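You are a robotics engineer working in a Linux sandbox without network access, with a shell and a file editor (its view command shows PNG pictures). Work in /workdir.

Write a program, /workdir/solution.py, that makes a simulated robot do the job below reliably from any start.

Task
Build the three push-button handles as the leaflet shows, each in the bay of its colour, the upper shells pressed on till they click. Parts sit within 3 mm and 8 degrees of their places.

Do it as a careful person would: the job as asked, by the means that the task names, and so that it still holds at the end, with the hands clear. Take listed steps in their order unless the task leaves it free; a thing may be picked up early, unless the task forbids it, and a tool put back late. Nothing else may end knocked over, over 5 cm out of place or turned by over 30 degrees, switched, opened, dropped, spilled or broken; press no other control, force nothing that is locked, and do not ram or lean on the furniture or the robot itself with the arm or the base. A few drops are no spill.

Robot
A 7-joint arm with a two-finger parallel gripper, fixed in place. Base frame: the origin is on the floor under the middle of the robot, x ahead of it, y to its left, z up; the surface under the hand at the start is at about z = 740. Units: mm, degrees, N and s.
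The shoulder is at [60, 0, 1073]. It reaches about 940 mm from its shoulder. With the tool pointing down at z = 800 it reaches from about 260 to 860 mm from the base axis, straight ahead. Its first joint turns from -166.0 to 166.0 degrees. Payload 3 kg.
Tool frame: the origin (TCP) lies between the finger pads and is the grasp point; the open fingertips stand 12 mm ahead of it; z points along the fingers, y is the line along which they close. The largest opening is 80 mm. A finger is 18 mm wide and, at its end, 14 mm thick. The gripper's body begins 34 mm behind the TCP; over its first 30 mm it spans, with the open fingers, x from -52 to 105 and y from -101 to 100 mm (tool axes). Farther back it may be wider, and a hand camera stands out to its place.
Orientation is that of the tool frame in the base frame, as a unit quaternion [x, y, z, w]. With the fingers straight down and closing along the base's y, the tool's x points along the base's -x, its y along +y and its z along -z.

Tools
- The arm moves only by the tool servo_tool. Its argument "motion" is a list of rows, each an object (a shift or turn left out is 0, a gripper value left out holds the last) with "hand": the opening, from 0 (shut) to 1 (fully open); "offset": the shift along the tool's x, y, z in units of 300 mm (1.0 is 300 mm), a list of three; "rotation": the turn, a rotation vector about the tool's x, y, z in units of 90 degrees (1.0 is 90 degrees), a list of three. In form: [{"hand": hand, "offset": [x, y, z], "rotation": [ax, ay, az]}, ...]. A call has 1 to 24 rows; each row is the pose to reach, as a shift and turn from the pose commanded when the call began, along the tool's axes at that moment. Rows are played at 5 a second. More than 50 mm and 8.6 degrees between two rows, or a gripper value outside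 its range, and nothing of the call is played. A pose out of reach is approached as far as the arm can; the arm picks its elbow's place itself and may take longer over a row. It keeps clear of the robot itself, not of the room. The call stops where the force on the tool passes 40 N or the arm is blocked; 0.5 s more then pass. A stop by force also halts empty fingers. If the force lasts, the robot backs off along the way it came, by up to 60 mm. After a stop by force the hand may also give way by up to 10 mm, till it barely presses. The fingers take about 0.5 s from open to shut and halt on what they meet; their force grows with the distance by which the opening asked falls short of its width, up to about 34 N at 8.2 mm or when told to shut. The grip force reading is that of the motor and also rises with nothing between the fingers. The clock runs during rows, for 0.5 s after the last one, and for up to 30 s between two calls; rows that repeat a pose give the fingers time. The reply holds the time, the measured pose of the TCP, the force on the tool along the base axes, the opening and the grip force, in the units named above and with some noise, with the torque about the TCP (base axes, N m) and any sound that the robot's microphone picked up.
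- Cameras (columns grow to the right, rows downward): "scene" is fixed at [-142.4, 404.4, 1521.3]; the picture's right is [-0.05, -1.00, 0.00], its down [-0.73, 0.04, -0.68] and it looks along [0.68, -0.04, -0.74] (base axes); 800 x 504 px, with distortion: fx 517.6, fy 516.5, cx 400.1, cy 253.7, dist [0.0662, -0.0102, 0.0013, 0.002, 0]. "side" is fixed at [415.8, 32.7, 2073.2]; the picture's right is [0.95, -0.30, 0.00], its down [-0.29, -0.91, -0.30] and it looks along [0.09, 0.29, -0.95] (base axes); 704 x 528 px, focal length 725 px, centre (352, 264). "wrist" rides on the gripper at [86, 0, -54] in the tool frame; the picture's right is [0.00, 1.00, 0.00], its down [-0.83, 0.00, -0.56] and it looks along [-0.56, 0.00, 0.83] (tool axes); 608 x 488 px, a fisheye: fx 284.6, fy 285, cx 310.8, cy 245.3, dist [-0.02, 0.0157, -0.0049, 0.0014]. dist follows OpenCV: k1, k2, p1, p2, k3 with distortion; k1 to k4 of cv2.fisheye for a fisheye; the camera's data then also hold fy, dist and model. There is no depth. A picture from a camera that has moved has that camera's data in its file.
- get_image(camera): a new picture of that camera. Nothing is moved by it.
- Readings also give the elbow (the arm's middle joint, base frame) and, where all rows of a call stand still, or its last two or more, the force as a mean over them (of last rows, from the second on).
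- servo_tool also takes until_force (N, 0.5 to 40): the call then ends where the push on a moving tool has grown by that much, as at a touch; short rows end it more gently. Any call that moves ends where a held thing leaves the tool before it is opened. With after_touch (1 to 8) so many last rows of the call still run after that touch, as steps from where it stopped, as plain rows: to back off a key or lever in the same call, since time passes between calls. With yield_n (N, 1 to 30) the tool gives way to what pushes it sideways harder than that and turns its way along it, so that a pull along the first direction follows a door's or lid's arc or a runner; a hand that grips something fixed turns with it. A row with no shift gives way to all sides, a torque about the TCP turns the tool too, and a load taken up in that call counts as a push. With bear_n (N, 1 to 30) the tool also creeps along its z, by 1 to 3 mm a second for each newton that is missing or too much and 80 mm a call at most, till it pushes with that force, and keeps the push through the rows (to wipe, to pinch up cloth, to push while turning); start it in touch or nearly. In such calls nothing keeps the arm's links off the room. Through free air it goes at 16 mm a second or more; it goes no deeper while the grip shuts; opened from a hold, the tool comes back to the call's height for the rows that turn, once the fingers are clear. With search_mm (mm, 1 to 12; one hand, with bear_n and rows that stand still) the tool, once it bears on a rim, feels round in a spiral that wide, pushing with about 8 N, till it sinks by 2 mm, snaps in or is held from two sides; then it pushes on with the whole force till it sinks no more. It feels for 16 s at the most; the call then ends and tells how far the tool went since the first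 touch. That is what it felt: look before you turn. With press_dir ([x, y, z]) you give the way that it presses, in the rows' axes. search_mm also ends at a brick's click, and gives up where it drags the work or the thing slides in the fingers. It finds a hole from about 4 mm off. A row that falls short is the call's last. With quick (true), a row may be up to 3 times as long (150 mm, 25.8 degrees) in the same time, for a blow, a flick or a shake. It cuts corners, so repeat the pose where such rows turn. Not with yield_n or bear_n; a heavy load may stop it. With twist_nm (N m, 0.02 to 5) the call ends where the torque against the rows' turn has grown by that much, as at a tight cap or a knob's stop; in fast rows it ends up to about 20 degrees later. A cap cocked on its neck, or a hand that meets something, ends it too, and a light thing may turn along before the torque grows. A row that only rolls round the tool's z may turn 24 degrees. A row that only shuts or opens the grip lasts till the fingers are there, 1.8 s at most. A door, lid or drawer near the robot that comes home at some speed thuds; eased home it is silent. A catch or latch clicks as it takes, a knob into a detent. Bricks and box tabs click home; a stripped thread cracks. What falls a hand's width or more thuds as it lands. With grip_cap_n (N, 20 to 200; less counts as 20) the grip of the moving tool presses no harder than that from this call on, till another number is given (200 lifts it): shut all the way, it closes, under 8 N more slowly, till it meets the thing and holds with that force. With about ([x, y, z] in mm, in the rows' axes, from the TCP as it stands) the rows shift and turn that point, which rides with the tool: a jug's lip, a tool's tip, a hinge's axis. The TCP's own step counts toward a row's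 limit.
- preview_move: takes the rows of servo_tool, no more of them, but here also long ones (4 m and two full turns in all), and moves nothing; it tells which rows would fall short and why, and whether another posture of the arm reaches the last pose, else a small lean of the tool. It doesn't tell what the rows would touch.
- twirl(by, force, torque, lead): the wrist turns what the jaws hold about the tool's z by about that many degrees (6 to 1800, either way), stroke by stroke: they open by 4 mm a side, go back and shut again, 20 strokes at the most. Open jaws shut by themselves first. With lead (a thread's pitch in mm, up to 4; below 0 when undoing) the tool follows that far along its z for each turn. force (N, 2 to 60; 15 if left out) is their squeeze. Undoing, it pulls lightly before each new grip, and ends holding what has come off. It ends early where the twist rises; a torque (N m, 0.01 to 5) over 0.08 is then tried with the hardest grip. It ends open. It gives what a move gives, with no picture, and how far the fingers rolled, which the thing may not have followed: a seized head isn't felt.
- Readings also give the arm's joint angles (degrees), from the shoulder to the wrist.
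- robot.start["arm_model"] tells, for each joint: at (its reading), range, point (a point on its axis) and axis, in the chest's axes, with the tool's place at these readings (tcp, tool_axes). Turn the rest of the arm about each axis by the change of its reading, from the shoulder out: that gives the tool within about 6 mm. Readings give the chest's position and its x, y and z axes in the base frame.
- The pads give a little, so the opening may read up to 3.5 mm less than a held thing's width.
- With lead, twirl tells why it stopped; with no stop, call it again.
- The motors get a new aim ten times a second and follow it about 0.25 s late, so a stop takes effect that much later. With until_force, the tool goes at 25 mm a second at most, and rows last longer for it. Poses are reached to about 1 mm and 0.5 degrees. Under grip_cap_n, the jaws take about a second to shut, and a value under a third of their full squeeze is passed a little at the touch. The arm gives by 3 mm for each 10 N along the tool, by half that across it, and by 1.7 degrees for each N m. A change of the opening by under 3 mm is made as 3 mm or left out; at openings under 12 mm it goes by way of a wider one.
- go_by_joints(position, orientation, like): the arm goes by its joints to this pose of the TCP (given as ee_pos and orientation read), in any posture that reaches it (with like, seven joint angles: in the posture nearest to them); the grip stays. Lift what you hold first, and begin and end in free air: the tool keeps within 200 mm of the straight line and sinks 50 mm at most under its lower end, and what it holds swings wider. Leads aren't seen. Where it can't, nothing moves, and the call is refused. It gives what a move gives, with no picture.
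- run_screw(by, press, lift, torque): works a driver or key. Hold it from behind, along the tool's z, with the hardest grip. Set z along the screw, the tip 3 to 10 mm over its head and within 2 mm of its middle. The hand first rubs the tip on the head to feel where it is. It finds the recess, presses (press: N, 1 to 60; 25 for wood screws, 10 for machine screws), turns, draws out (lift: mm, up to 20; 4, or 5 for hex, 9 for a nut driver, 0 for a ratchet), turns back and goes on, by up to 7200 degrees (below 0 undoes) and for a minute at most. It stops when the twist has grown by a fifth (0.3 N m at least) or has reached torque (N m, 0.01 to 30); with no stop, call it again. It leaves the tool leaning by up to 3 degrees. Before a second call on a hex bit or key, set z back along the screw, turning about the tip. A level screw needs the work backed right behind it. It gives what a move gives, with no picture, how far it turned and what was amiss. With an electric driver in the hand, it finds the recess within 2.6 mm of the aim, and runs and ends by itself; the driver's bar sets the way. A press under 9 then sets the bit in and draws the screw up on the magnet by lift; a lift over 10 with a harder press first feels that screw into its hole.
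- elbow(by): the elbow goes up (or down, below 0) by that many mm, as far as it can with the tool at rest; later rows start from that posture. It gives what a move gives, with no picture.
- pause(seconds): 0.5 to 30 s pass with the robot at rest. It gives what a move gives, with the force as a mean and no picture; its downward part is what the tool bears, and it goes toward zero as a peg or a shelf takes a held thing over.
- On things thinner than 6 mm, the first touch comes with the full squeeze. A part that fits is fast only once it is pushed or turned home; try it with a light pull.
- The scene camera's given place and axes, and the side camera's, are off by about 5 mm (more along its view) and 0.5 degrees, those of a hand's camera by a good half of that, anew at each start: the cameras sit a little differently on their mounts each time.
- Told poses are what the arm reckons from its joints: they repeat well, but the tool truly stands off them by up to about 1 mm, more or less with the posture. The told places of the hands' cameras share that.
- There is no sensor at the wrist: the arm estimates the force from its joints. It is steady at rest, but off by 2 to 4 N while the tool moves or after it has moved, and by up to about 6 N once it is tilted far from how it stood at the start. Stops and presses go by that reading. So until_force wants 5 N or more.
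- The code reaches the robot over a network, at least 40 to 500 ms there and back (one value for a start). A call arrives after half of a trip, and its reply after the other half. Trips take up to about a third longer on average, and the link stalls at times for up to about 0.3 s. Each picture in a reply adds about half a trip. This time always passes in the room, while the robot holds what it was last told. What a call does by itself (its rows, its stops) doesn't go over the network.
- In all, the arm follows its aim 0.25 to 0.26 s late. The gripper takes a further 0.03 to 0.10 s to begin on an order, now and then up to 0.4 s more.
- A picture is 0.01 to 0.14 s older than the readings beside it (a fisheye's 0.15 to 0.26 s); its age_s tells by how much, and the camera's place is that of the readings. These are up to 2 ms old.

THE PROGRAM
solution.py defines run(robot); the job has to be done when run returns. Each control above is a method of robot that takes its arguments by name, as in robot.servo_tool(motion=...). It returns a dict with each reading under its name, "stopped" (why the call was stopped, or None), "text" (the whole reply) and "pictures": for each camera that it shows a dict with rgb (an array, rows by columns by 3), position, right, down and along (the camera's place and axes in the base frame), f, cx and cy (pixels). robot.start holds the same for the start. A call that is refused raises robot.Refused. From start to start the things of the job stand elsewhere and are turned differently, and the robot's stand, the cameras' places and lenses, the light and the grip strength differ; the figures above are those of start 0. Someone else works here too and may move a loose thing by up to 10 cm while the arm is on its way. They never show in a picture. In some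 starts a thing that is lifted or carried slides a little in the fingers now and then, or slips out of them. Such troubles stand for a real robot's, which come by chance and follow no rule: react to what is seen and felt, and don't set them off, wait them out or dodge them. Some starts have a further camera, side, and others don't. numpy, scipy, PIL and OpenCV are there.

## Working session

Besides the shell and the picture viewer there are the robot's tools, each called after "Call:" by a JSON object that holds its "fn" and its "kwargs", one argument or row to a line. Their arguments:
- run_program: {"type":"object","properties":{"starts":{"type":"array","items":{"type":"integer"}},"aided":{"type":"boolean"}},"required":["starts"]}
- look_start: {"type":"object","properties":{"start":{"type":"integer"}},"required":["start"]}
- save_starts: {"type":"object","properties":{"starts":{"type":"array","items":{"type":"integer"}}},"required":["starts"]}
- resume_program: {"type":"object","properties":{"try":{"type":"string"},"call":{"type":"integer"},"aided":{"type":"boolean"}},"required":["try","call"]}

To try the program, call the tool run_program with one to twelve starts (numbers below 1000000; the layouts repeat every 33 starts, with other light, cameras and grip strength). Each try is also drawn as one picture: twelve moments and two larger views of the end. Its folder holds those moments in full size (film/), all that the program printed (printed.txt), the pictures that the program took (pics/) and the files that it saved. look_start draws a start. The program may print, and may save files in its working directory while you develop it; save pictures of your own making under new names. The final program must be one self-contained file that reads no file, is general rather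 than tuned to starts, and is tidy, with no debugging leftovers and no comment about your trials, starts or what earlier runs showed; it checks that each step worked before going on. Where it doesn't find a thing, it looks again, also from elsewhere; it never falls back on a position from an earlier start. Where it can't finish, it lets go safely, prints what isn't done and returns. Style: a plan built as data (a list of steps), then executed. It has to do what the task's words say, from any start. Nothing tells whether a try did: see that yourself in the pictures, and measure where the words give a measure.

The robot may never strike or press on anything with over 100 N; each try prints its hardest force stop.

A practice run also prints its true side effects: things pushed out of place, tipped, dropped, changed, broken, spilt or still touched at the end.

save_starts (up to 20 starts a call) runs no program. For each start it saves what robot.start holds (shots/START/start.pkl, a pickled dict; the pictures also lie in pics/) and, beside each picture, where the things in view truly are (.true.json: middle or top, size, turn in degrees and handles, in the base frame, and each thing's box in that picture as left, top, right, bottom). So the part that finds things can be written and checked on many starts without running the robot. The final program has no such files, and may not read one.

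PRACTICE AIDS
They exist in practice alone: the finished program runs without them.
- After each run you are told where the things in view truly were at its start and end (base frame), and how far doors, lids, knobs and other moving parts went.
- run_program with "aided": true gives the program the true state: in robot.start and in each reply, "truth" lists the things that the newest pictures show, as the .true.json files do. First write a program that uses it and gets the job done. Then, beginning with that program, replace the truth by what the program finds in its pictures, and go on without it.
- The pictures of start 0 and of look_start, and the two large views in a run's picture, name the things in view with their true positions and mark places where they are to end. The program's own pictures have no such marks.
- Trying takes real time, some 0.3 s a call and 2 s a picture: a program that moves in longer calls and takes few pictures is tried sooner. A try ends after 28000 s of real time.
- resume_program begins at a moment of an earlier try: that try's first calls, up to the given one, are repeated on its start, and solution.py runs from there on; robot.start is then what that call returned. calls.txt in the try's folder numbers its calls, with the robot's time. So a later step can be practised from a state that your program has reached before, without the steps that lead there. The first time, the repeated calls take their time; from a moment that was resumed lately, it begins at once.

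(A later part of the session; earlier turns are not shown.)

View /workdir/v/a.png

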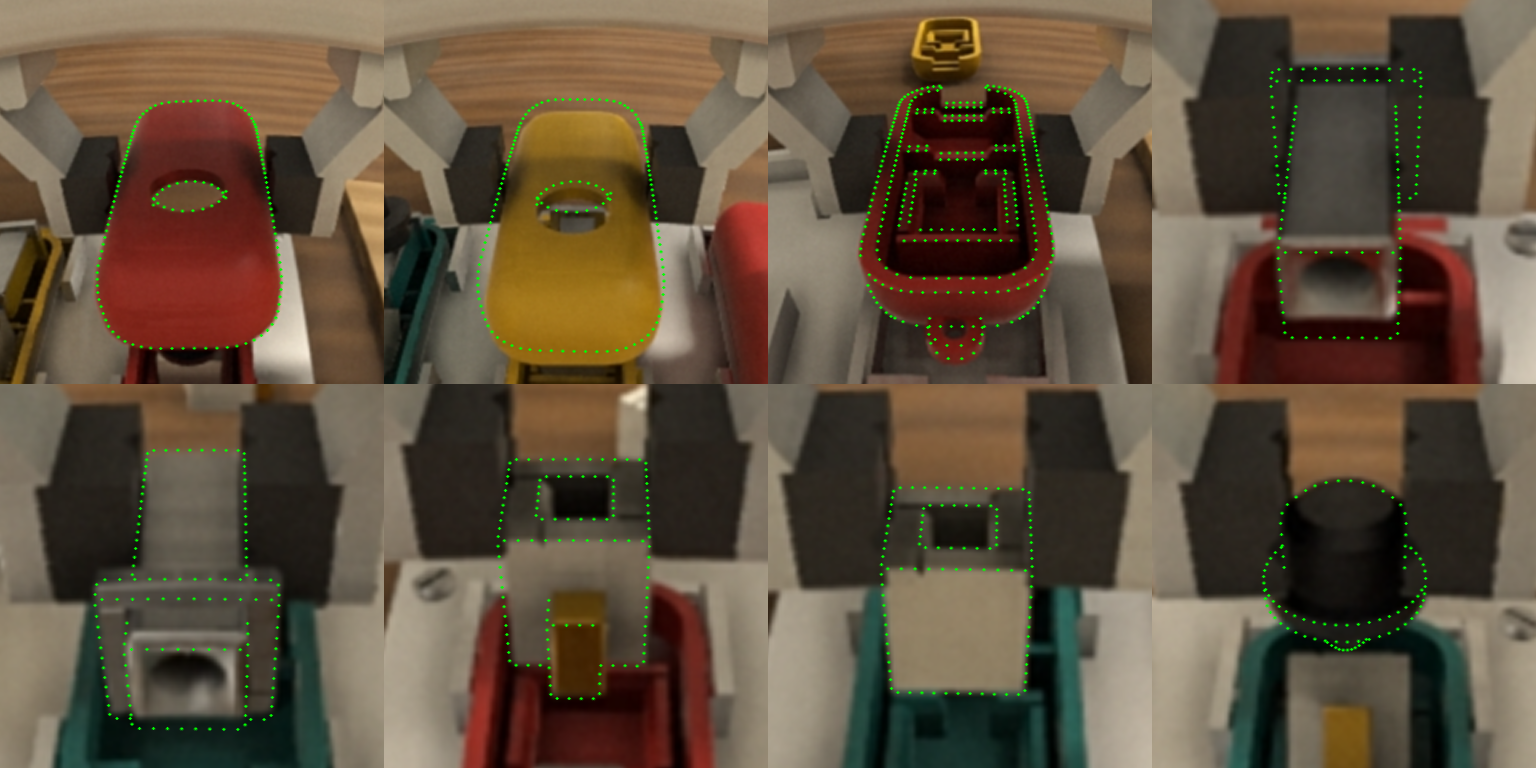

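```bash
cd /workdir; wc -l src/*; cat src/a_base.py src/b_view.py src/c_shape.py src/d_models.py src/d_parts.py
```

```text
   99 src/a_base.py
   99 src/b_view.py
  122 src/c_shape.py
  103 src/d_models.py
   59 src/d_parts.py
   87 src/e_fit.py
   49 src/f_colour.py
   56 src/g_kin.py
   76 src/h_bench.py
  116 src/i_arm.py
  360 src/j_find.py
  170 src/k_grip.py
  226 src/l_scout.py
  251 src/m_job.py
 1873 total
import copy
import itertools
import math

import cv2
import numpy as np
from scipy import ndimage
from scipy.spatial import ConvexHull
from scipy.spatial.transform import Rotation

# ---------------------------------------------------------------- poses (4 x 4, mm)

X, Y, Z = np.eye(3)


def pose(place=(0, 0, 0), axes=None):
    T = np.eye(4)
    T[:3, 3] = place
    if axes is not None:
        T[:3, :3] = axes
    return T


def shift(x, y, z):
    return pose((x, y, z))


def turn(axis, degrees):
    return pose(axes=cv2.Rodrigues(np.asarray(axis, float) * math.radians(degrees))[0])


def twist(v):
    """The pose for a shift v[:3] and a rotation vector v[3:] in radians."""
    return pose(v[:3], cv2.Rodrigues(np.array(v[3:6], float))[0])


def inv(T):
    return pose(-T[:3, :3].T @ T[:3, 3], T[:3, :3].T)


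def apply(T, points):
    return np.asarray(points, float) @ T[:3, :3].T + T[:3, 3]


def spread(poses, points):
    """The points as each of many poses carries them."""
    return points @ poses[:, :3, :3].transpose(0, 2, 1) + poses[:, None, :3, 3]


def grid(xs, ys, z=0.0):
    x, y = np.meshgrid(xs, ys, indexing="ij")
    return np.stack([x, y, np.full(x.shape, float(z))], -1)


def ramp(x, zero, one):
    return np.clip((x - zero) / (one - zero), 0, 1)


def rotvec(T):
    return Rotation.from_matrix(T[:3, :3]).as_rotvec()


def apart(A, B):
    """Distance (mm) and angle (degrees) between two poses."""
    cos = (np.sum(A[:3, :3] * B[:3, :3]) - 1) / 2
    return np.linalg.norm(A[:3, 3] - B[:3, 3]), math.degrees(math.acos(min(1.0, max(-1.0, cos))))


def unit(v):
    v = np.asarray(v, float)
    return v / (np.linalg.norm(v, axis=-1, keepdims=True) + 1e-12)


def heading(v):
    return math.degrees(math.atan2(v[1], v[0]))


def align(a, b):
    """The smallest turn that takes direction a to direction b."""
    axis = np.cross(a, b)
    return turn(unit(axis), math.degrees(math.atan2(np.linalg.norm(axis), np.dot(a, b))))


def about(point, T):
    """T carried out about a point instead of the origin."""
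    return pose(point) @ T @ pose(-np.asarray(point, float))


def tool_pose(reading):
    return pose(reading["ee_pos"], Rotation.from_quat(reading["orientation"]).as_matrix())


def lean(tool):
    """How far the fingers point away from straight down, in degrees."""
    return np.degrees(np.arccos(np.clip(-tool[..., 2, 2], -1, 1)))


DOWN = pose(axes=np.diag([-1.0, 1.0, -1.0]))

# ---------------------------------------------------------------- pictures


class View:
    """One picture with its camera: projection, rays and sampling; arm: given if the camera is the hand's."""

    def __init__(self, picture, arm=None):
        u, _, vt = np.linalg.svd(np.array([picture[k] for k in ("right", "down", "along")], float).T)
        self.told = pose(picture["position"], u @ vt)
        self.pose = self.told @ arm.mount if arm and arm.mount is not None else self.told
        self.focal = np.array([picture["f"], picture.get("fy", picture["f"])], float)
        self.centre = np.array([picture["cx"], picture["cy"]], float)
        self.fisheye = picture.get("model") == "fisheye"
        self.dist = np.array(picture.get("dist", np.zeros(5)), float)
        self.image = cv2.GaussianBlur(np.asarray(picture["rgb"], np.float32), (0, 0), 0.6)
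        self.usable = np.ones(self.image.shape[:2], np.uint8)
        if arm:
            self.tool = self.told @ arm.tool_from_camera
            self.mask_hand(arm.gap, 2.5 if arm.mount is None else 0.7)
        self.cast = np.array(arm.cast if arm else (0, 0), np.float32)
        level = cv2.GaussianBlur(self.image.mean(2), (0, 0), 1.5)[..., None] + 30
        gx, gy = (cv2.Scharr(self.image, cv2.CV_32F, *d) / (32 * level) for d in ((1, 0), (0, 1)))
        self.tensor = np.stack([(gx * gx).mean(2), (gx * gy).mean(2), (gy * gy).mean(2)], -1)

    def tint(self, pixels):
        """log(red / green) and log(blue / green), free of the camera's colour cast."""
        logs = np.log(self.sample(pixels) + 6)
        return logs[..., [0, 2]] - logs[..., 1:2] - self.cast

    @property
    def eye(self):
        return self.pose[:3, 3]

    def within(self, frame):
        """The same picture with its camera given in another frame."""
        view = copy.copy(self)
        view.pose = inv(frame) @ self.pose
        return view

    def mask_hand(self, gap, margin):
        """Mark the fingers, the gripper's body and the lens's dark rim as of no use."""
        rows, columns = np.indices(self.usable.shape)
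        self.usable[np.hypot(columns - self.centre[0], rows - self.centre[1]) > 1.04 * self.focal[0]] = 0
        for piece in fingers(gap, tip=9.5):
            outline = cv2.convexHull(np.round(self.project(apply(self.tool, piece))).astype(np.int32))
            cv2.fillConvexPoly(self.usable, outline, 0)
        rim = self.project(apply(self.tool, [(9, y, -32.5) for y in np.linspace(-150, 150, 31)]))
        self.usable[rows > np.interp(columns[0], rim[:, 0], rim[:, 1])] = 0
        size = 2 * round(3 * margin) + 1
        self.usable = cv2.erode(self.usable, np.ones((size, size), np.uint8), borderValue=0)

    def lens(self, q):
        """Pixels of points given in the camera's own frame."""
        k = self.dist
        if self.fisheye:
            r = np.hypot(q[..., 0], q[..., 1]) + 1e-9
            t = np.arctan2(r, q[..., 2])
            s = t * t
            flat = q[..., :2] * (t * (1 + s * (k[0] + s * (k[1] + s * (k[2] + s * k[3])))) / r)[..., None]
        else:
            flat = np.clip(q[..., :2] / np.maximum(q[..., 2:], 1e-3), -1.5, 1.5)
            x, y = flat[..., 0], flat[..., 1]
            s = x * x + y * y
            g = 1 + s * (k[0] + s * (k[1] + s * k[4]))
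            flat = np.stack([x * g + 2 * k[2] * x * y + k[3] * (s + 2 * x * x),
                             y * g + k[2] * (s + 2 * y * y) + 2 * k[3] * x * y], -1)
        return flat * self.focal + self.centre

    def project(self, points):
        return self.lens((np.asarray(points, float) - self.eye) @ self.pose[:3, :3])

    def rays(self, pixels):
        pixels = np.asarray(pixels, float)
        flat = (pixels - self.centre) / self.focal
        for _ in range(6):
            if self.fisheye:
                t = np.linalg.norm(flat, axis=-1, keepdims=True) + 1e-9
                q = np.concatenate([flat * np.sin(t) / t, np.cos(t)], -1)
            else:
                q = np.concatenate([flat, np.ones_like(flat[..., :1])], -1)
            flat = flat + (pixels - self.lens(q)) / self.focal
        return unit(q) @ self.pose[:3, :3].T

    def on_level(self, pixels, z):
        d = self.rays(pixels)
        return self.eye + d * ((z - self.eye[2]) / d[..., 2])[..., None]

    def sample(self, pixels, layer=None, how=cv2.INTER_LINEAR):
        """Values of the picture (or of a layer of its size) at any array of pixels."""
        layer = self.image if layer is None else layer
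        flat = np.asarray(pixels, np.float32).reshape(-1, 2)
        grid = np.zeros((len(flat) // 512 + 1, 512, 2), np.float32)
        grid.reshape(-1, 2)[:len(flat)] = flat
        values = cv2.remap(layer, grid, None, how).reshape((-1,) + layer.shape[2:])
        return values[:len(flat)].reshape(np.shape(pixels)[:-1] + layer.shape[2:])

    def shows(self, pixels):
        return self.sample(pixels, self.usable, cv2.INTER_NEAREST) > 0

# ---------------------------------------------------------------- shapes made of convex pieces


def box(xs, ys, zs):
    return np.array(list(itertools.product(xs, ys, zs)), float)


def ring(radius, z, x=0.0, n=24):
    a = np.arange(n) * 2 * np.pi / n
    return np.c_[x + radius * np.cos(a), radius * np.sin(a), np.full(n, float(z))]


def rounded(half_x, half_y, radius, z, n=6):
    """The outline of a rectangle with round corners."""
    out = []
    for k, (sx, sy) in enumerate(((1, 1), (-1, 1), (-1, -1), (1, -1))):
        a = (k + np.linspace(0, 1, n)) * np.pi / 2
        out.append(np.c_[sx * (half_x - radius) + radius * np.cos(a),
                         sy * (half_y - radius) + radius * np.sin(a), np.full(n, float(z))])
    return np.vstack(out)


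def loop(points):
    return list(zip(points, np.roll(points, -1, 0)))


def skin(pieces, step):
    """Points about a step apart on the faces of convex pieces, corners included, and their normals."""
    rows = []
    for hull in map(ConvexHull, pieces):
        found = []
        for corners, plane in zip(hull.points[hull.simplices], hull.equations):
            n = math.ceil(2 * np.linalg.norm(corners - np.roll(corners, 1, 0), axis=1).max() / step)
            mix = np.array([(i, j, n - i - j) for i in range(n + 1) for j in range(n + 1 - i)]) / n
            found.append(np.c_[mix @ corners, np.tile(plane[:3], (len(mix), 1))])
        found = np.vstack(found)
        off_middle = np.linalg.norm(found[:, :3] - hull.points.mean(0), axis=1)
        found = found[np.argsort(-off_middle, kind="stable")]
        cells = np.round((found[:, :3] - hull.points.mean(0)) / step)
        rows.append(found[np.unique(cells, axis=0, return_index=True)[1]])
    return np.hsplit(np.vstack(rows), 2)


class Solid:
    """A union of convex pieces, each given by its corner points."""

    def __init__(self, pieces):
        self.hulls = [ConvexHull(p) for p in pieces]
        self.pieces = [h.points[h.vertices] for h in self.hulls]
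        self.corners = np.vstack(self.pieces)
        planes = [h.equations[np.unique(h.equations.round(4), axis=0, return_index=True)[1]] for h in self.hulls]
        self.planes = np.vstack(planes)
        self.first = np.cumsum([0] + [len(p) for p in planes[:-1]])
        self.low, self.high = self.corners.min(0), self.corners.max(0)
        self.middle = (self.low + self.high) / 2
        self.radius = np.linalg.norm(self.corners - self.middle, axis=1).max()

    def placed(self, T):
        return [apply(T, piece) for piece in self.pieces]

    def depths(self, points):
        """For each point and piece, about how far outside the piece it lies."""
        return np.maximum.reduceat(points @ self.planes[:, :3].T + self.planes[:, 3], self.first, axis=1)

    def distance(self, points):
        return self.depths(points).min(1)

    def hides(self, points, eye, grow=-0.08):
        """Whether the solid lies between each point and the eye."""
        start = points @ self.planes[:, :3].T + self.planes[:, 3] - grow
        slope = (eye - points) @ self.planes[:, :3].T
        slope[np.abs(slope) < 1e-9] = 1e-9
        t = -start / slope
        enter = np.maximum.reduceat(np.where(slope < 0, t, 0), self.first, axis=1)
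        leave = np.minimum.reduceat(np.where(slope > 0, t, 1), self.first, axis=1)
        return (np.maximum(enter, 0) < np.minimum(leave, 1)).any(1)


class Shape(Solid):
    """A solid with points along its edges and along lines drawn on it.

    lines: (segments, the direction they show from); brinks: (from, to, normal, normal) of edges that show
    only against what lies behind them; skip: tells which edge points to leave out;
    screens: simpler pieces that stand for the solid in hiding things.
    """

    def __init__(self, pieces, lines=(), brinks=(), step=1.5, skip=None, screens=None):
        super().__init__(pieces)
        self.screen = Solid(screens) if screens else self
        edges = [(a, b, n, n, -1) for segments, n in lines for a, b in segments] + [(*edge, -2) for edge in brinks]
        for owner, h in enumerate(self.hulls):
            for i, corner in itertools.product(range(len(h.simplices)), range(3)):
                j = h.neighbors[i, corner]
                if j > i and h.equations[i, :3] @ h.equations[j, :3] < 0.9999:
                    a, b = h.points[np.delete(h.simplices[i], corner)]
                    edges.append((a, b, h.equations[i, :3], h.equations[j, :3], owner))
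        rows = []
        for number, (a, b, n1, n2, owner) in enumerate(edges):
            a, b = np.asarray(a, float), np.asarray(b, float)
            length = np.linalg.norm(b - a)
            n = max(1, round(length / step))
            rows += [np.r_[a + (b - a) * (k + 0.5) / n, (b - a) / length, n1, n2, length / n, owner, number]
                     for k in range(n)]
        rows = np.array(rows)
        buried = self.depths(rows[:, :3]) < 0.02
        buried[np.arange(len(rows)), np.maximum(rows[:, 13], 0).astype(int)] = False
        drop = buried.any(1) | (skip(rows[:, :3]) if skip else False)
        rows = rows[(rows[:, 13] < 0) | ~drop]
        self.points, self.along, self.left, self.right = (rows[:, i:i + 3] for i in (0, 3, 6, 9))
        self.length, self.edge = rows[:, 12], rows[:, 14].astype(int)
        self.sharp = np.sum(self.left * self.right, 1) < 0.6
        self.sharp[rows[:, 13] < 0] = rows[rows[:, 13] < 0, 13] == -1

    def seen(self, eye):
        """The edge points that show from there, and which of them lie on the outline."""
        sight = unit(eye - self.points)
        a, b = np.einsum("ij,ij->i", sight, self.left), np.einsum("ij,ij->i", sight, self.right)
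        outline = a * b < 0
        index = np.flatnonzero(outline | (self.sharp & (np.minimum(a, b) > 0.15)))
        index = index[~self.screen.hides(self.points[index], eye)]
        return index, outline[index]

# ---------------------------------------------------------------- the kit
# Each part's frame is that of the finished handle: x away from the colour label, z up.

COLOURS = ("red", "yellow", "teal")
BAY_Y = {"red": 62.0, "yellow": 0.0, "teal": -62.0}
PLATE = 8.0


def rectangle(xs, ys, z):
    return loop(np.array([(xs[0], ys[0], z), (xs[1], ys[0], z), (xs[1], ys[1], z), (xs[0], ys[1], z)], float))


def shell_body(height):
    """A shell's outside with its round back at z = 0."""
    insets = [(7.7 - 7.7 * math.sin(a), 9 - 9 * math.cos(a)) for a in np.radians((0, 25, 47, 68, 90))]
    return np.vstack([rounded(39 - d, 17 - d, 11 - d, z) for d, z in insets + [(0, height)]])


def shell_walls(z0, z1):
    return ([box((-32, 32), (14.2 * s, 16.8 * s), (z0, z1)) for s in (1, -1)]
            + [box((36.2, 38.8), (-11, 11), (z0, z1))]
            + [box((-38.8, -36.2), (6.5 * s, 11 * s), (z0, z1)) for s in (1, -1)])


def inner_rim(z):
    return [(a, b) for a, b in loop(rounded(36, 14, 8, z)) if a[0] + b[0] > -71.9]


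def in_notch(points):
    return (points[:, 0] < -38) & (np.abs(points[:, 1]) < 6.3)


def lower_shell():
    ribs = [((x + d, 7.2 * s, 12), (x + d, 13.5 * s, 12)) for x in (-28.5, -8.5) for d in (-1.1, 1.1) for s in (1, -1)]
    ribs += [((x + d, -6, 9.2), (x + d, 6, 9.2)) for x in (-29, -9, -37.5) for d in (-1.5, 1.5)]
    ribs += [((-38.9, 6.3 * s, 15), (-36, 6.3 * s, 15)) for s in (1, -1)]
    pocket = [((23.5, -11, 11.6), (23.5, 11, 11.6)), ((21.4, -8, 12.4), (21.4, 8, 12.4))]
    for s in (1, -1):
        pocket += [((4, y * s, z), (20, y * s, z)) for y, z in ((9.4, 12.4), (11.5, 11.5))]
        pocket += [((x, 4.5 * s, z), (x, 11 * s, z)) for x, z in ((0.5, 11.5), (2.6, 12.2))]
    eye = np.vstack([ring(4.5, z, 41.5, 12) for z in (6, 10)])
    return Shape([shell_body(15), eye], [(inner_rim(15) + ribs + pocket, Z)], step=2,
                 skip=lambda p: in_notch(p) & (p[:, 2] > 9),
                 screens=shell_walls(8, 14.9) + [shell_body(9) * (0.99, 0.98, 0.97) + (0, 0, 0.1)])


def upper_shell():
    body = shell_body(15) * (1, 1, -1) + (0, 0, 15)
    lip = np.vstack([rounded(35, 13.5, 8, z, 3) for z in (-3, 1)])
    notch = [((-39, -6.3, 6.3), (-39, 6.3, 6.3))] + [((-39, 6.3 * s, 0), (-39, 6.3 * s, 6.3)) for s in (1, -1)]
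    hole = [(a, b, n, unit(((12, 0, 0) - (a + b) / 2) * (1, 1, 0)))
            for z, n in ((15.1, Z), (12.2, -Z)) for a, b in loop(ring(7.25, z, 12))]
    return Shape([body, lip], [(notch, -X), (inner_rim(0), -Z)], hole, step=2, screens=[box((-34, 34), (-13, 13), (1, 8))],
                 skip=lambda p: (in_notch(p) & (p[:, 2] < 6)) | (p[:, 2] < -0.1))


def socket():
    return Shape([box((-18, 18), (-6, 6), (-6, 6)), box((-14, -11), (-9, 9), (-9, 9))])


def catch():
    mouth = rectangle((-4.2, 4.2), (-4.2, 4.2), 19)
    foot = rectangle((-3.2, 3.2), (-3.2, 3.2), 0)
    return Shape([box((-8, 8), (-8, 8), (0, 19)), box((-13.4, -7), (-2.8, 2.8), (0, 11.7))], [(mouth, Z), (foot, -Z)])


def button():
    return Shape([np.vstack([ring(r, z) for r, z in rings]) for rings in (
        ((2, 0), (2.8, 1), (2.8, 9)), ((9.5, 8), (9.5, 10.5)), ((7, 9), (7, 18.5), (5.5, 20)))])


def jig(walls=True):
    pieces, labels = [box((-62, 62), (-100, 100), (-PLATE, 0))], []
    wall = ((0, 0), (0, 8), (1.2, 10.2), (4, 10.2), (4, 0))
    for y in BAY_Y.values():
        labels += rectangle((-58.5, -46.5), (y - 16, y + 16), 0.3)
        pieces.append([(-39.5 - d, y + w, z) for d, z in wall for w in (-18, 18)])
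        for s in (1, -1):
            pieces += [[(e * x, y + s * (17.5 + d), z) for d, z in wall for x in (17.7, 42.5)] for e in (1, -1)]
            pieces.append([(39.5 + d, y + s * w, z) for d, z in wall for w in (6, 18)])
    return Shape(pieces if walls else pieces[:1], [(labels, Z)], step=2.5, skip=lambda p: p[:, 2] < -1)


def board(half_width, fittings=()):
    return Shape([box((-110, 110), (-half_width, half_width), (0, 9))] + list(fittings), step=4, skip=lambda p: p[:, 2] < 1)


CUPS = [np.vstack([ring(7, z, -70, 12) for z in (8, 19)]) + (0, y, 0) for y in (-52, 0, 52)]
BOARDS = (board(85), board(80, CUPS + [box((56, 79), (-70, 70), (8, 19))]))
JIG, BARE_JIG = jig(), jig(walls=False)



TIP = 12.3


def fingers(gap, tip=TIP):
    """The convex pieces of both fingers in the tool frame."""
    h = gap / 2
    pieces = [box((-9, 9), (h, h + 14), (-6.5, tip)),
              np.vstack([box((-9, 9), (h + 7, h + 14), (-6.5,)), box((-10, 10), (h + 12, h + 26), (-23,))]),
              box((-10, 10), (h + 12, h + 26), (-34, -23))]
    return pieces + [p * (1, -1, 1) for p in pieces]

# ---------------------------------------------------------------- what is known of each kind of part


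class Kind:
    """A kind of part.

    seat: its place in the bay; rests: the ways it can lie, upright first;
    coats: its colours in the order of painting, as (name, convex patch, the direction it shows from or None).
    """

    def __init__(self, name, shape, seat, rests, coats):
        self.name, self.shape, self.seat, self.coats = name, shape, shift(*seat), coats
        self.is_shell, self.is_round = name in ("lower", "upper"), name == "button"
        self.rests = [shift(0, 0, -apply(R, shape.corners)[:, 2].min()) @ R for R in rests]
        step = 3.5 if self.is_shell else 2.0
        points, normals = skin(shape.pieces, step)
        outside = shape.distance(points + 0.3 * normals) > 0
        self.skin, self.normals, self.patch = points[outside], normals[outside], step ** 2
        self.paint = np.full(len(self.skin), coats[0][0], object)
        for paint, patch, _ in coats:
            self.paint[((self.skin > patch.min(0) - 0.1) & (self.skin < patch.max(0) + 0.1)).all(1)] = paint


def kinds():
    flat = np.eye(4)
    shell_rests = [flat, turn(X, 180), turn(X, 90), turn(X, -90)]
    lower, metal, white, black, upper = lower_shell(), socket(), catch(), button(), upper_shell()
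    body, nose = white.pieces
    return [
        Kind("lower", lower, (0, 0, 0), shell_rests, [("own", p, None) for p in lower.pieces]),
        Kind("socket", metal, (-21, 0, 15), [turn(Y, 5.9), turn(Y, 90), turn(Y, -90)],
             [("metal", p, None) for p in metal.pieces]),
        Kind("catch", white, (12, 0, 3), [flat, turn(X, 90), turn(X, -90), turn(Y, 90), turn(X, 180)],
             [("brass", nose, None), ("white", body, None), ("brass", np.minimum(nose, (-8.3, 9, 19)), -X)]),
        Kind("button", black, (12, 0, 14), [flat, turn(Y, 47), turn(Y, 107), turn(Y, 180)],
             [("dark", p, None) for p in black.pieces]),
        Kind("upper", upper, (0, 0, 15), shell_rests,
             [("own", p, None) for p in upper.pieces] + [("hole", ring(7, 15, 12), Z)])]


KINDS = {kind.name: kind for kind in kinds()}
SHELLS = [KINDS["lower"], KINDS["upper"]]
INNARDS = [KINDS["socket"], KINDS["catch"], KINDS["button"]]


class Part:
    """One part on the bench; bay is set once it has been put in."""

    def __init__(self, kind, colour, T):
        self.kind, self.colour, self.pose, self.bay = kind, colour, T, None

    @property
    def middle(self):
        return apply(self.pose, self.kind.shape.middle)

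    @property
    def pieces(self):
        return self.kind.shape.placed(self.pose)
```

```bash
cd /workdir; cat src/e_fit.py src/f_colour.py; cat dev/t19.py
```

```text
# ---------------------------------------------------------------- fitting shapes to the edges in pictures


SWELL = 0.2  # by how much bevels and glare may make a thing look thicker or thinner


class Match:
    """The edges of a shape at pose T, each paired with the likeliest edge of the picture."""

    def __init__(self, view, shape, T, reach, blockers=()):
        index, outline = shape.seen(apply(inv(T), view.eye))
        points = apply(T, shape.points[index])
        pixels = view.project(points)
        keep = view.shows(pixels)
        for other, where in blockers:
            back = inv(where)
            keep &= ~other.hides(apply(back, points), apply(back, view.eye), 0.3)
        self.index, self.outline, self.points, pixels = index[keep], outline[keep], points[keep], pixels[keep]
        slopes = (view.project(self.points[:, None] + 0.1 * np.eye(3)) - pixels[:, None]) / 0.1
        tangent = np.einsum("ni,nij->nj", shape.along[self.index] @ T[:3, :3].T, slopes)
        self.length = np.linalg.norm(tangent, axis=1) * shape.length[self.index]
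        n = unit(tangent[:, ::-1] * (1, -1))
        self.slope = np.einsum("nij,nj->ni", slopes, n)
        self.outward = np.sum(self.slope * (unit(shape.left + shape.right)[self.index] @ T[:3, :3].T), 1)
        steps = np.arange(-math.ceil(reach) - 1, math.ceil(reach) + 2)
        tensor = view.sample(pixels[:, None] + steps[:, None] * n[:, None], view.tensor)
        across = np.einsum("nsk,nk->ns", tensor, np.c_[n[:, 0] ** 2, 2 * n[:, 0] * n[:, 1], n[:, 1] ** 2])
        straight = (across / (tensor[..., 0] + tensor[..., 2] + 1e-7))[:, 1:-1]
        g = np.sqrt(np.maximum(across, 0))
        before, here, after = g[:, :-2], g[:, 1:-1], g[:, 2:]
        offset = steps[1:-1] + np.clip((after - before) / (2 * (2 * here - before - after) + 1e-7), -0.5, 0.5)
        quality = ((here >= before) & (here > after)) * straight ** 2 * here ** 2 / (here ** 2 + 0.018 ** 2)
        best = (quality * here ** 0.35 * np.exp(-(offset / reach) ** 2)).argmax(1)
        rows = np.arange(len(best))
        self.offset, self.quality = offset[rows, best], quality[rows, best]
        self.weight = self.length * self.quality / (1 + (self.offset / (0.4 * reach)) ** 2) ** 1.5
        self.hit = self.quality * np.exp(-0.5 * (self.offset / 0.8) ** 2)

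    def rows(self, T):
        """How the offsets change when the shape shifts along and turns about the axes of T."""
        return np.c_[self.slope @ T[:3, :3], np.cross(self.points - T[:3, 3], self.slope) @ T[:3, :3]]


def adjust(views, shape, T, reaches, mm=30.0, degrees=30.0, blockers=(), slack=0.5):
    """The pose near T at which a shape's edges lie on those of the pictures, and the pose that each picture sees.

    mm, degrees: how far it may be from T, along and about the base axes; slack: how far a camera's place may be off.
    """
    count, middle = len(views), shape.middle
    spreads = np.r_[np.broadcast_to(mm, 3), np.radians(np.broadcast_to(degrees, 3)), [slack] * 3 * count, SWELL]
    prior, centre, start, x = np.diag(spreads ** -2.0), apply(T, middle), T, np.zeros(len(spreads))
    seen = [T] * count
    for reach in reaches:
        H, b = prior.copy(), -prior @ x
        for k, view in enumerate(views):
            m = Match(view, shape, seen[k], reach, blockers)
            J = np.zeros((len(m.offset), len(x)))
            J[:, :6], J[:, 6 + 3 * k:9 + 3 * k], J[:, -1] = m.rows(pose(apply(T, middle))), m.slope, m.outward
            weight = m.weight / max(1.0, reach / 2) ** 2
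            H, b = H + J.T @ (J * weight[:, None]), b + J.T @ (weight * (m.offset - x[-1] * m.outward))
        x = x + np.linalg.solve(H, b)
        T = about(centre, twist(x[:6])) @ start
        seen = [pose(offset) @ T for offset in x[6:-1].reshape(-1, 3)]
    return T, seen


def agreement(views, shape, T, blockers=()):
    """The share of the shape's visible edges that the pictures show there."""
    matches = [Match(view, shape, T, 2, blockers) for view in views]
    return sum(m.hit @ m.length for m in matches) / (sum(m.length.sum() for m in matches) + 20)


def calibrate(views, T):
    """How the camera sits on its mount, and the jig's pose, from pictures taken with the hand turned."""
    mount = np.eye(4)
    prior = np.diag([1e-1] * 3 + [1e4] * 3 + [1e-3] * 6)
    for reach in (16, 16, 14, 12, 10, 8, 6, 5, 4, 3, 2.5, 2, 2, 2):
        H, b = prior.copy(), np.zeros(12)
        for view in views:
            m = Match(view, JIG if reach < 3 else BARE_JIG, T, reach)
            J = np.c_[-m.rows(view.pose), m.rows(T)]
            H, b = H + J.T @ (J * m.weight[:, None]), b + J.T @ (m.weight * m.offset)
        step = np.linalg.solve(H, b)
        mount, T = mount @ twist(step[:6]), T @ twist(step[6:])
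        for view in views:
            view.pose = view.told @ mount
    return mount, T

# ---------------------------------------------------------------- colours, and finding the jig by them

WARM = np.array([0.6, -0.8], np.float32)


def colour_shares(tint):
    """How much each pixel looks like each of the colours on the bench."""
    a, b = tint[..., 0], tint[..., 1]
    warmth = tint @ WARM
    red, teal = ramp(a + 0.8 * b, 0.2, 0.45), ramp(-a, 0.2, 0.45)
    yellow = ramp(-b - 0.6 * np.maximum(a, 0), 0.42, 0.62)
    plain = ramp(warmth, 0.25, 0.1)
    return {"red": red, "teal": teal, "yellow": yellow, "grey": plain * (1 - teal) * (1 - red),
            "wood": np.clip(1 - red - teal - yellow - plain, 0, 1)}


def spot_jig(view, level, warmth):
    """The likeliest rough pose of the grey plate with its three labels, and a score from 0 to 1.

    warmth: the colour cast supposed for the camera.
    """
    cell = 4.0
    places = grid(np.arange(-400, 1050, cell), np.arange(-1000, 1000, cell), level + PLATE)
    pixels = view.project(places)
    shown = view.shows(pixels) & ((places - view.eye) @ view.pose[:3, 2] > 0)
    tint = view.tint(pixels) - warmth * WARM
    shares = {k: np.where(shown, s, 0.25).astype(np.float32) for k, s in colour_shares(tint).items()}
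    around = [a + (b - a) * u for a, b in rectangle((-72, 72), (-110, 110), 0) for u in np.arange(0, 1, 0.1)]
    pattern = [("grey", grid(np.arange(-36, 57, 8), np.arange(-92, 93, 12)), 0.375), ("wood", np.array(around), 0.25)]
    pattern += [(c, grid([-52.5], BAY_Y[c] + np.arange(-12, 13, 4)), 0.125) for c in COLOURS]
    labelled = cv2.dilate(shares["red"] + shares["teal"], np.ones((51, 51))) > 0.5
    likely = labelled & (cv2.blur(shares["grey"], (25, 25)) > 0.45)
    likely[:35] = likely[-35:] = likely[:, :35] = likely[:, -35:] = False
    cells = np.flatnonzero(likely)
    best = (0.0, None)
    for yaw in range(0, 360, 4) if len(cells) else ():
        score = 0
        for colour, points, weight in pattern:
            steps = np.round(apply(turn(Z, yaw), points.reshape(-1, 3)) / cell).astype(int) @ (shown.shape[1], 1, 0)
            score = score + weight * shares[colour].ravel()[cells[:, None] + steps].mean(1)
        if score.max() > best[0]:
            best = (score.max(), pose(places.reshape(-1, 3)[cells[score.argmax()]]) @ turn(Z, yaw))
    return best


def spot_jig_in(view):
    return max((spot_jig(view, TABLE_LEVEL, warmth) for warmth in (0.06, 0.18)), key=lambda found: found[0])

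from rp import *
r=Run(sys.argv[1]); e=r.events('identify')[0]; e0=dict(e,mount=None)
cal=[r.view(c,e0) for c in r.calls[:7]]; sur=[r.view(c,e0) for c in r.calls[7:22]]
def calibrate2(views,T,mount,reaches,mm,deg):
    prior=np.diag([1e-1]*3+[1e4]*3+[1e-3]*6); loose=np.diag(np.r_[[mm]*3,[np.radians(deg)]*3]**-2.)
    own=np.zeros((len(views),6))
    for reach in reaches:
        H,b,kept=prior.copy(),np.zeros(12),[]
        for k,view in enumerate(views):
            view.pose=view.told@mount@twist(own[k])
            m=Match(view,JIG if reach<3 else BARE_JIG,T,reach)
            J=np.c_[-m.rows(view.pose),m.rows(T)]; w=m.weight/max(1,reach/2)**2
            Hk,bk=J.T@(J*w[:,None]),J.T@(w*m.offset)
            S=np.linalg.inv(Hk[:6,:6]+loose); bu=bk[:6]-loose@own[k]
            H,b=H+Hk-Hk[:,:6]@S@Hk[:6],b+bk-Hk[:,:6]@S@bu; kept.append((S,bu,Hk[:6]))
        step=np.linalg.solve(H,b)
        own+=[S@(bu-Hu@step) for S,bu,Hu in kept]
        mount,T=mount@twist(step[:6]),T@twist(step[6:])
    return mount,T,own,np.sqrt(np.diag(np.linalg.inv(H)))
ms=r.events('measure'); hs=r.events('hold')
def judge(tag,mount,T):
    D=[];Y=[]
    for q in ms[:8]:
        q=dict(q,mount=mount,jig=T); sc=r.scout(q); sc.jig=T; V=[r.view(c,q) for c in q['views']]
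        d=[apply(sc.register(v),T[:3,3])-T[:3,3] for v in V]; D.append(V[0].tool[:3,:3].T@(d[1]-d[0]))
    for h in hs:
        if h['part'] in('lower','upper'):
            v=r.view(h['views'][0],dict(h,mount=mount)); sh=KINDS[h['part']].shape
            A=adjust([v.within(v.tool)],sh,inv(h['before']),(5,4,3,2,2),(1,1,.5),2,slack=.01)[0]; Y.append(np.r_[apply(A,sh.middle)[1],np.degrees(rotvec(A@h['before']))[[0,2]]])
    R=inv(r.arm.tool_from_camera)[:3,:3]
    print(tag,'mount',R@mount[:3,3],np.degrees(R@rotvec(mount)),'z %.2f'%T[2,3],'diff',np.mean(D,0),'hold y,rx,rz',np.median(Y,0))
judge('old',e['mount'],e['jig'])
J=e['jig']
near=[v for v in sur if np.linalg.norm(v.eye-J[:3,3])<300]
print(len(near))
for tag,V in (('cal',cal),('all',cal+near)):
  for mm,deg in ((0.4,0.05),(0.4,0.15),(0.8,0.1)):
    m,T,own,sd=calibrate2(V,J,e['mount'],(6,5,4,3,2.5,2,2,2),mm,deg); judge(f'{tag} {mm} {deg}',m,T)
  print(sd[:3],np.degrees(sd[3:6]),own[:,:3].std(0),np.degrees(own[:,3:].std(0)))
```

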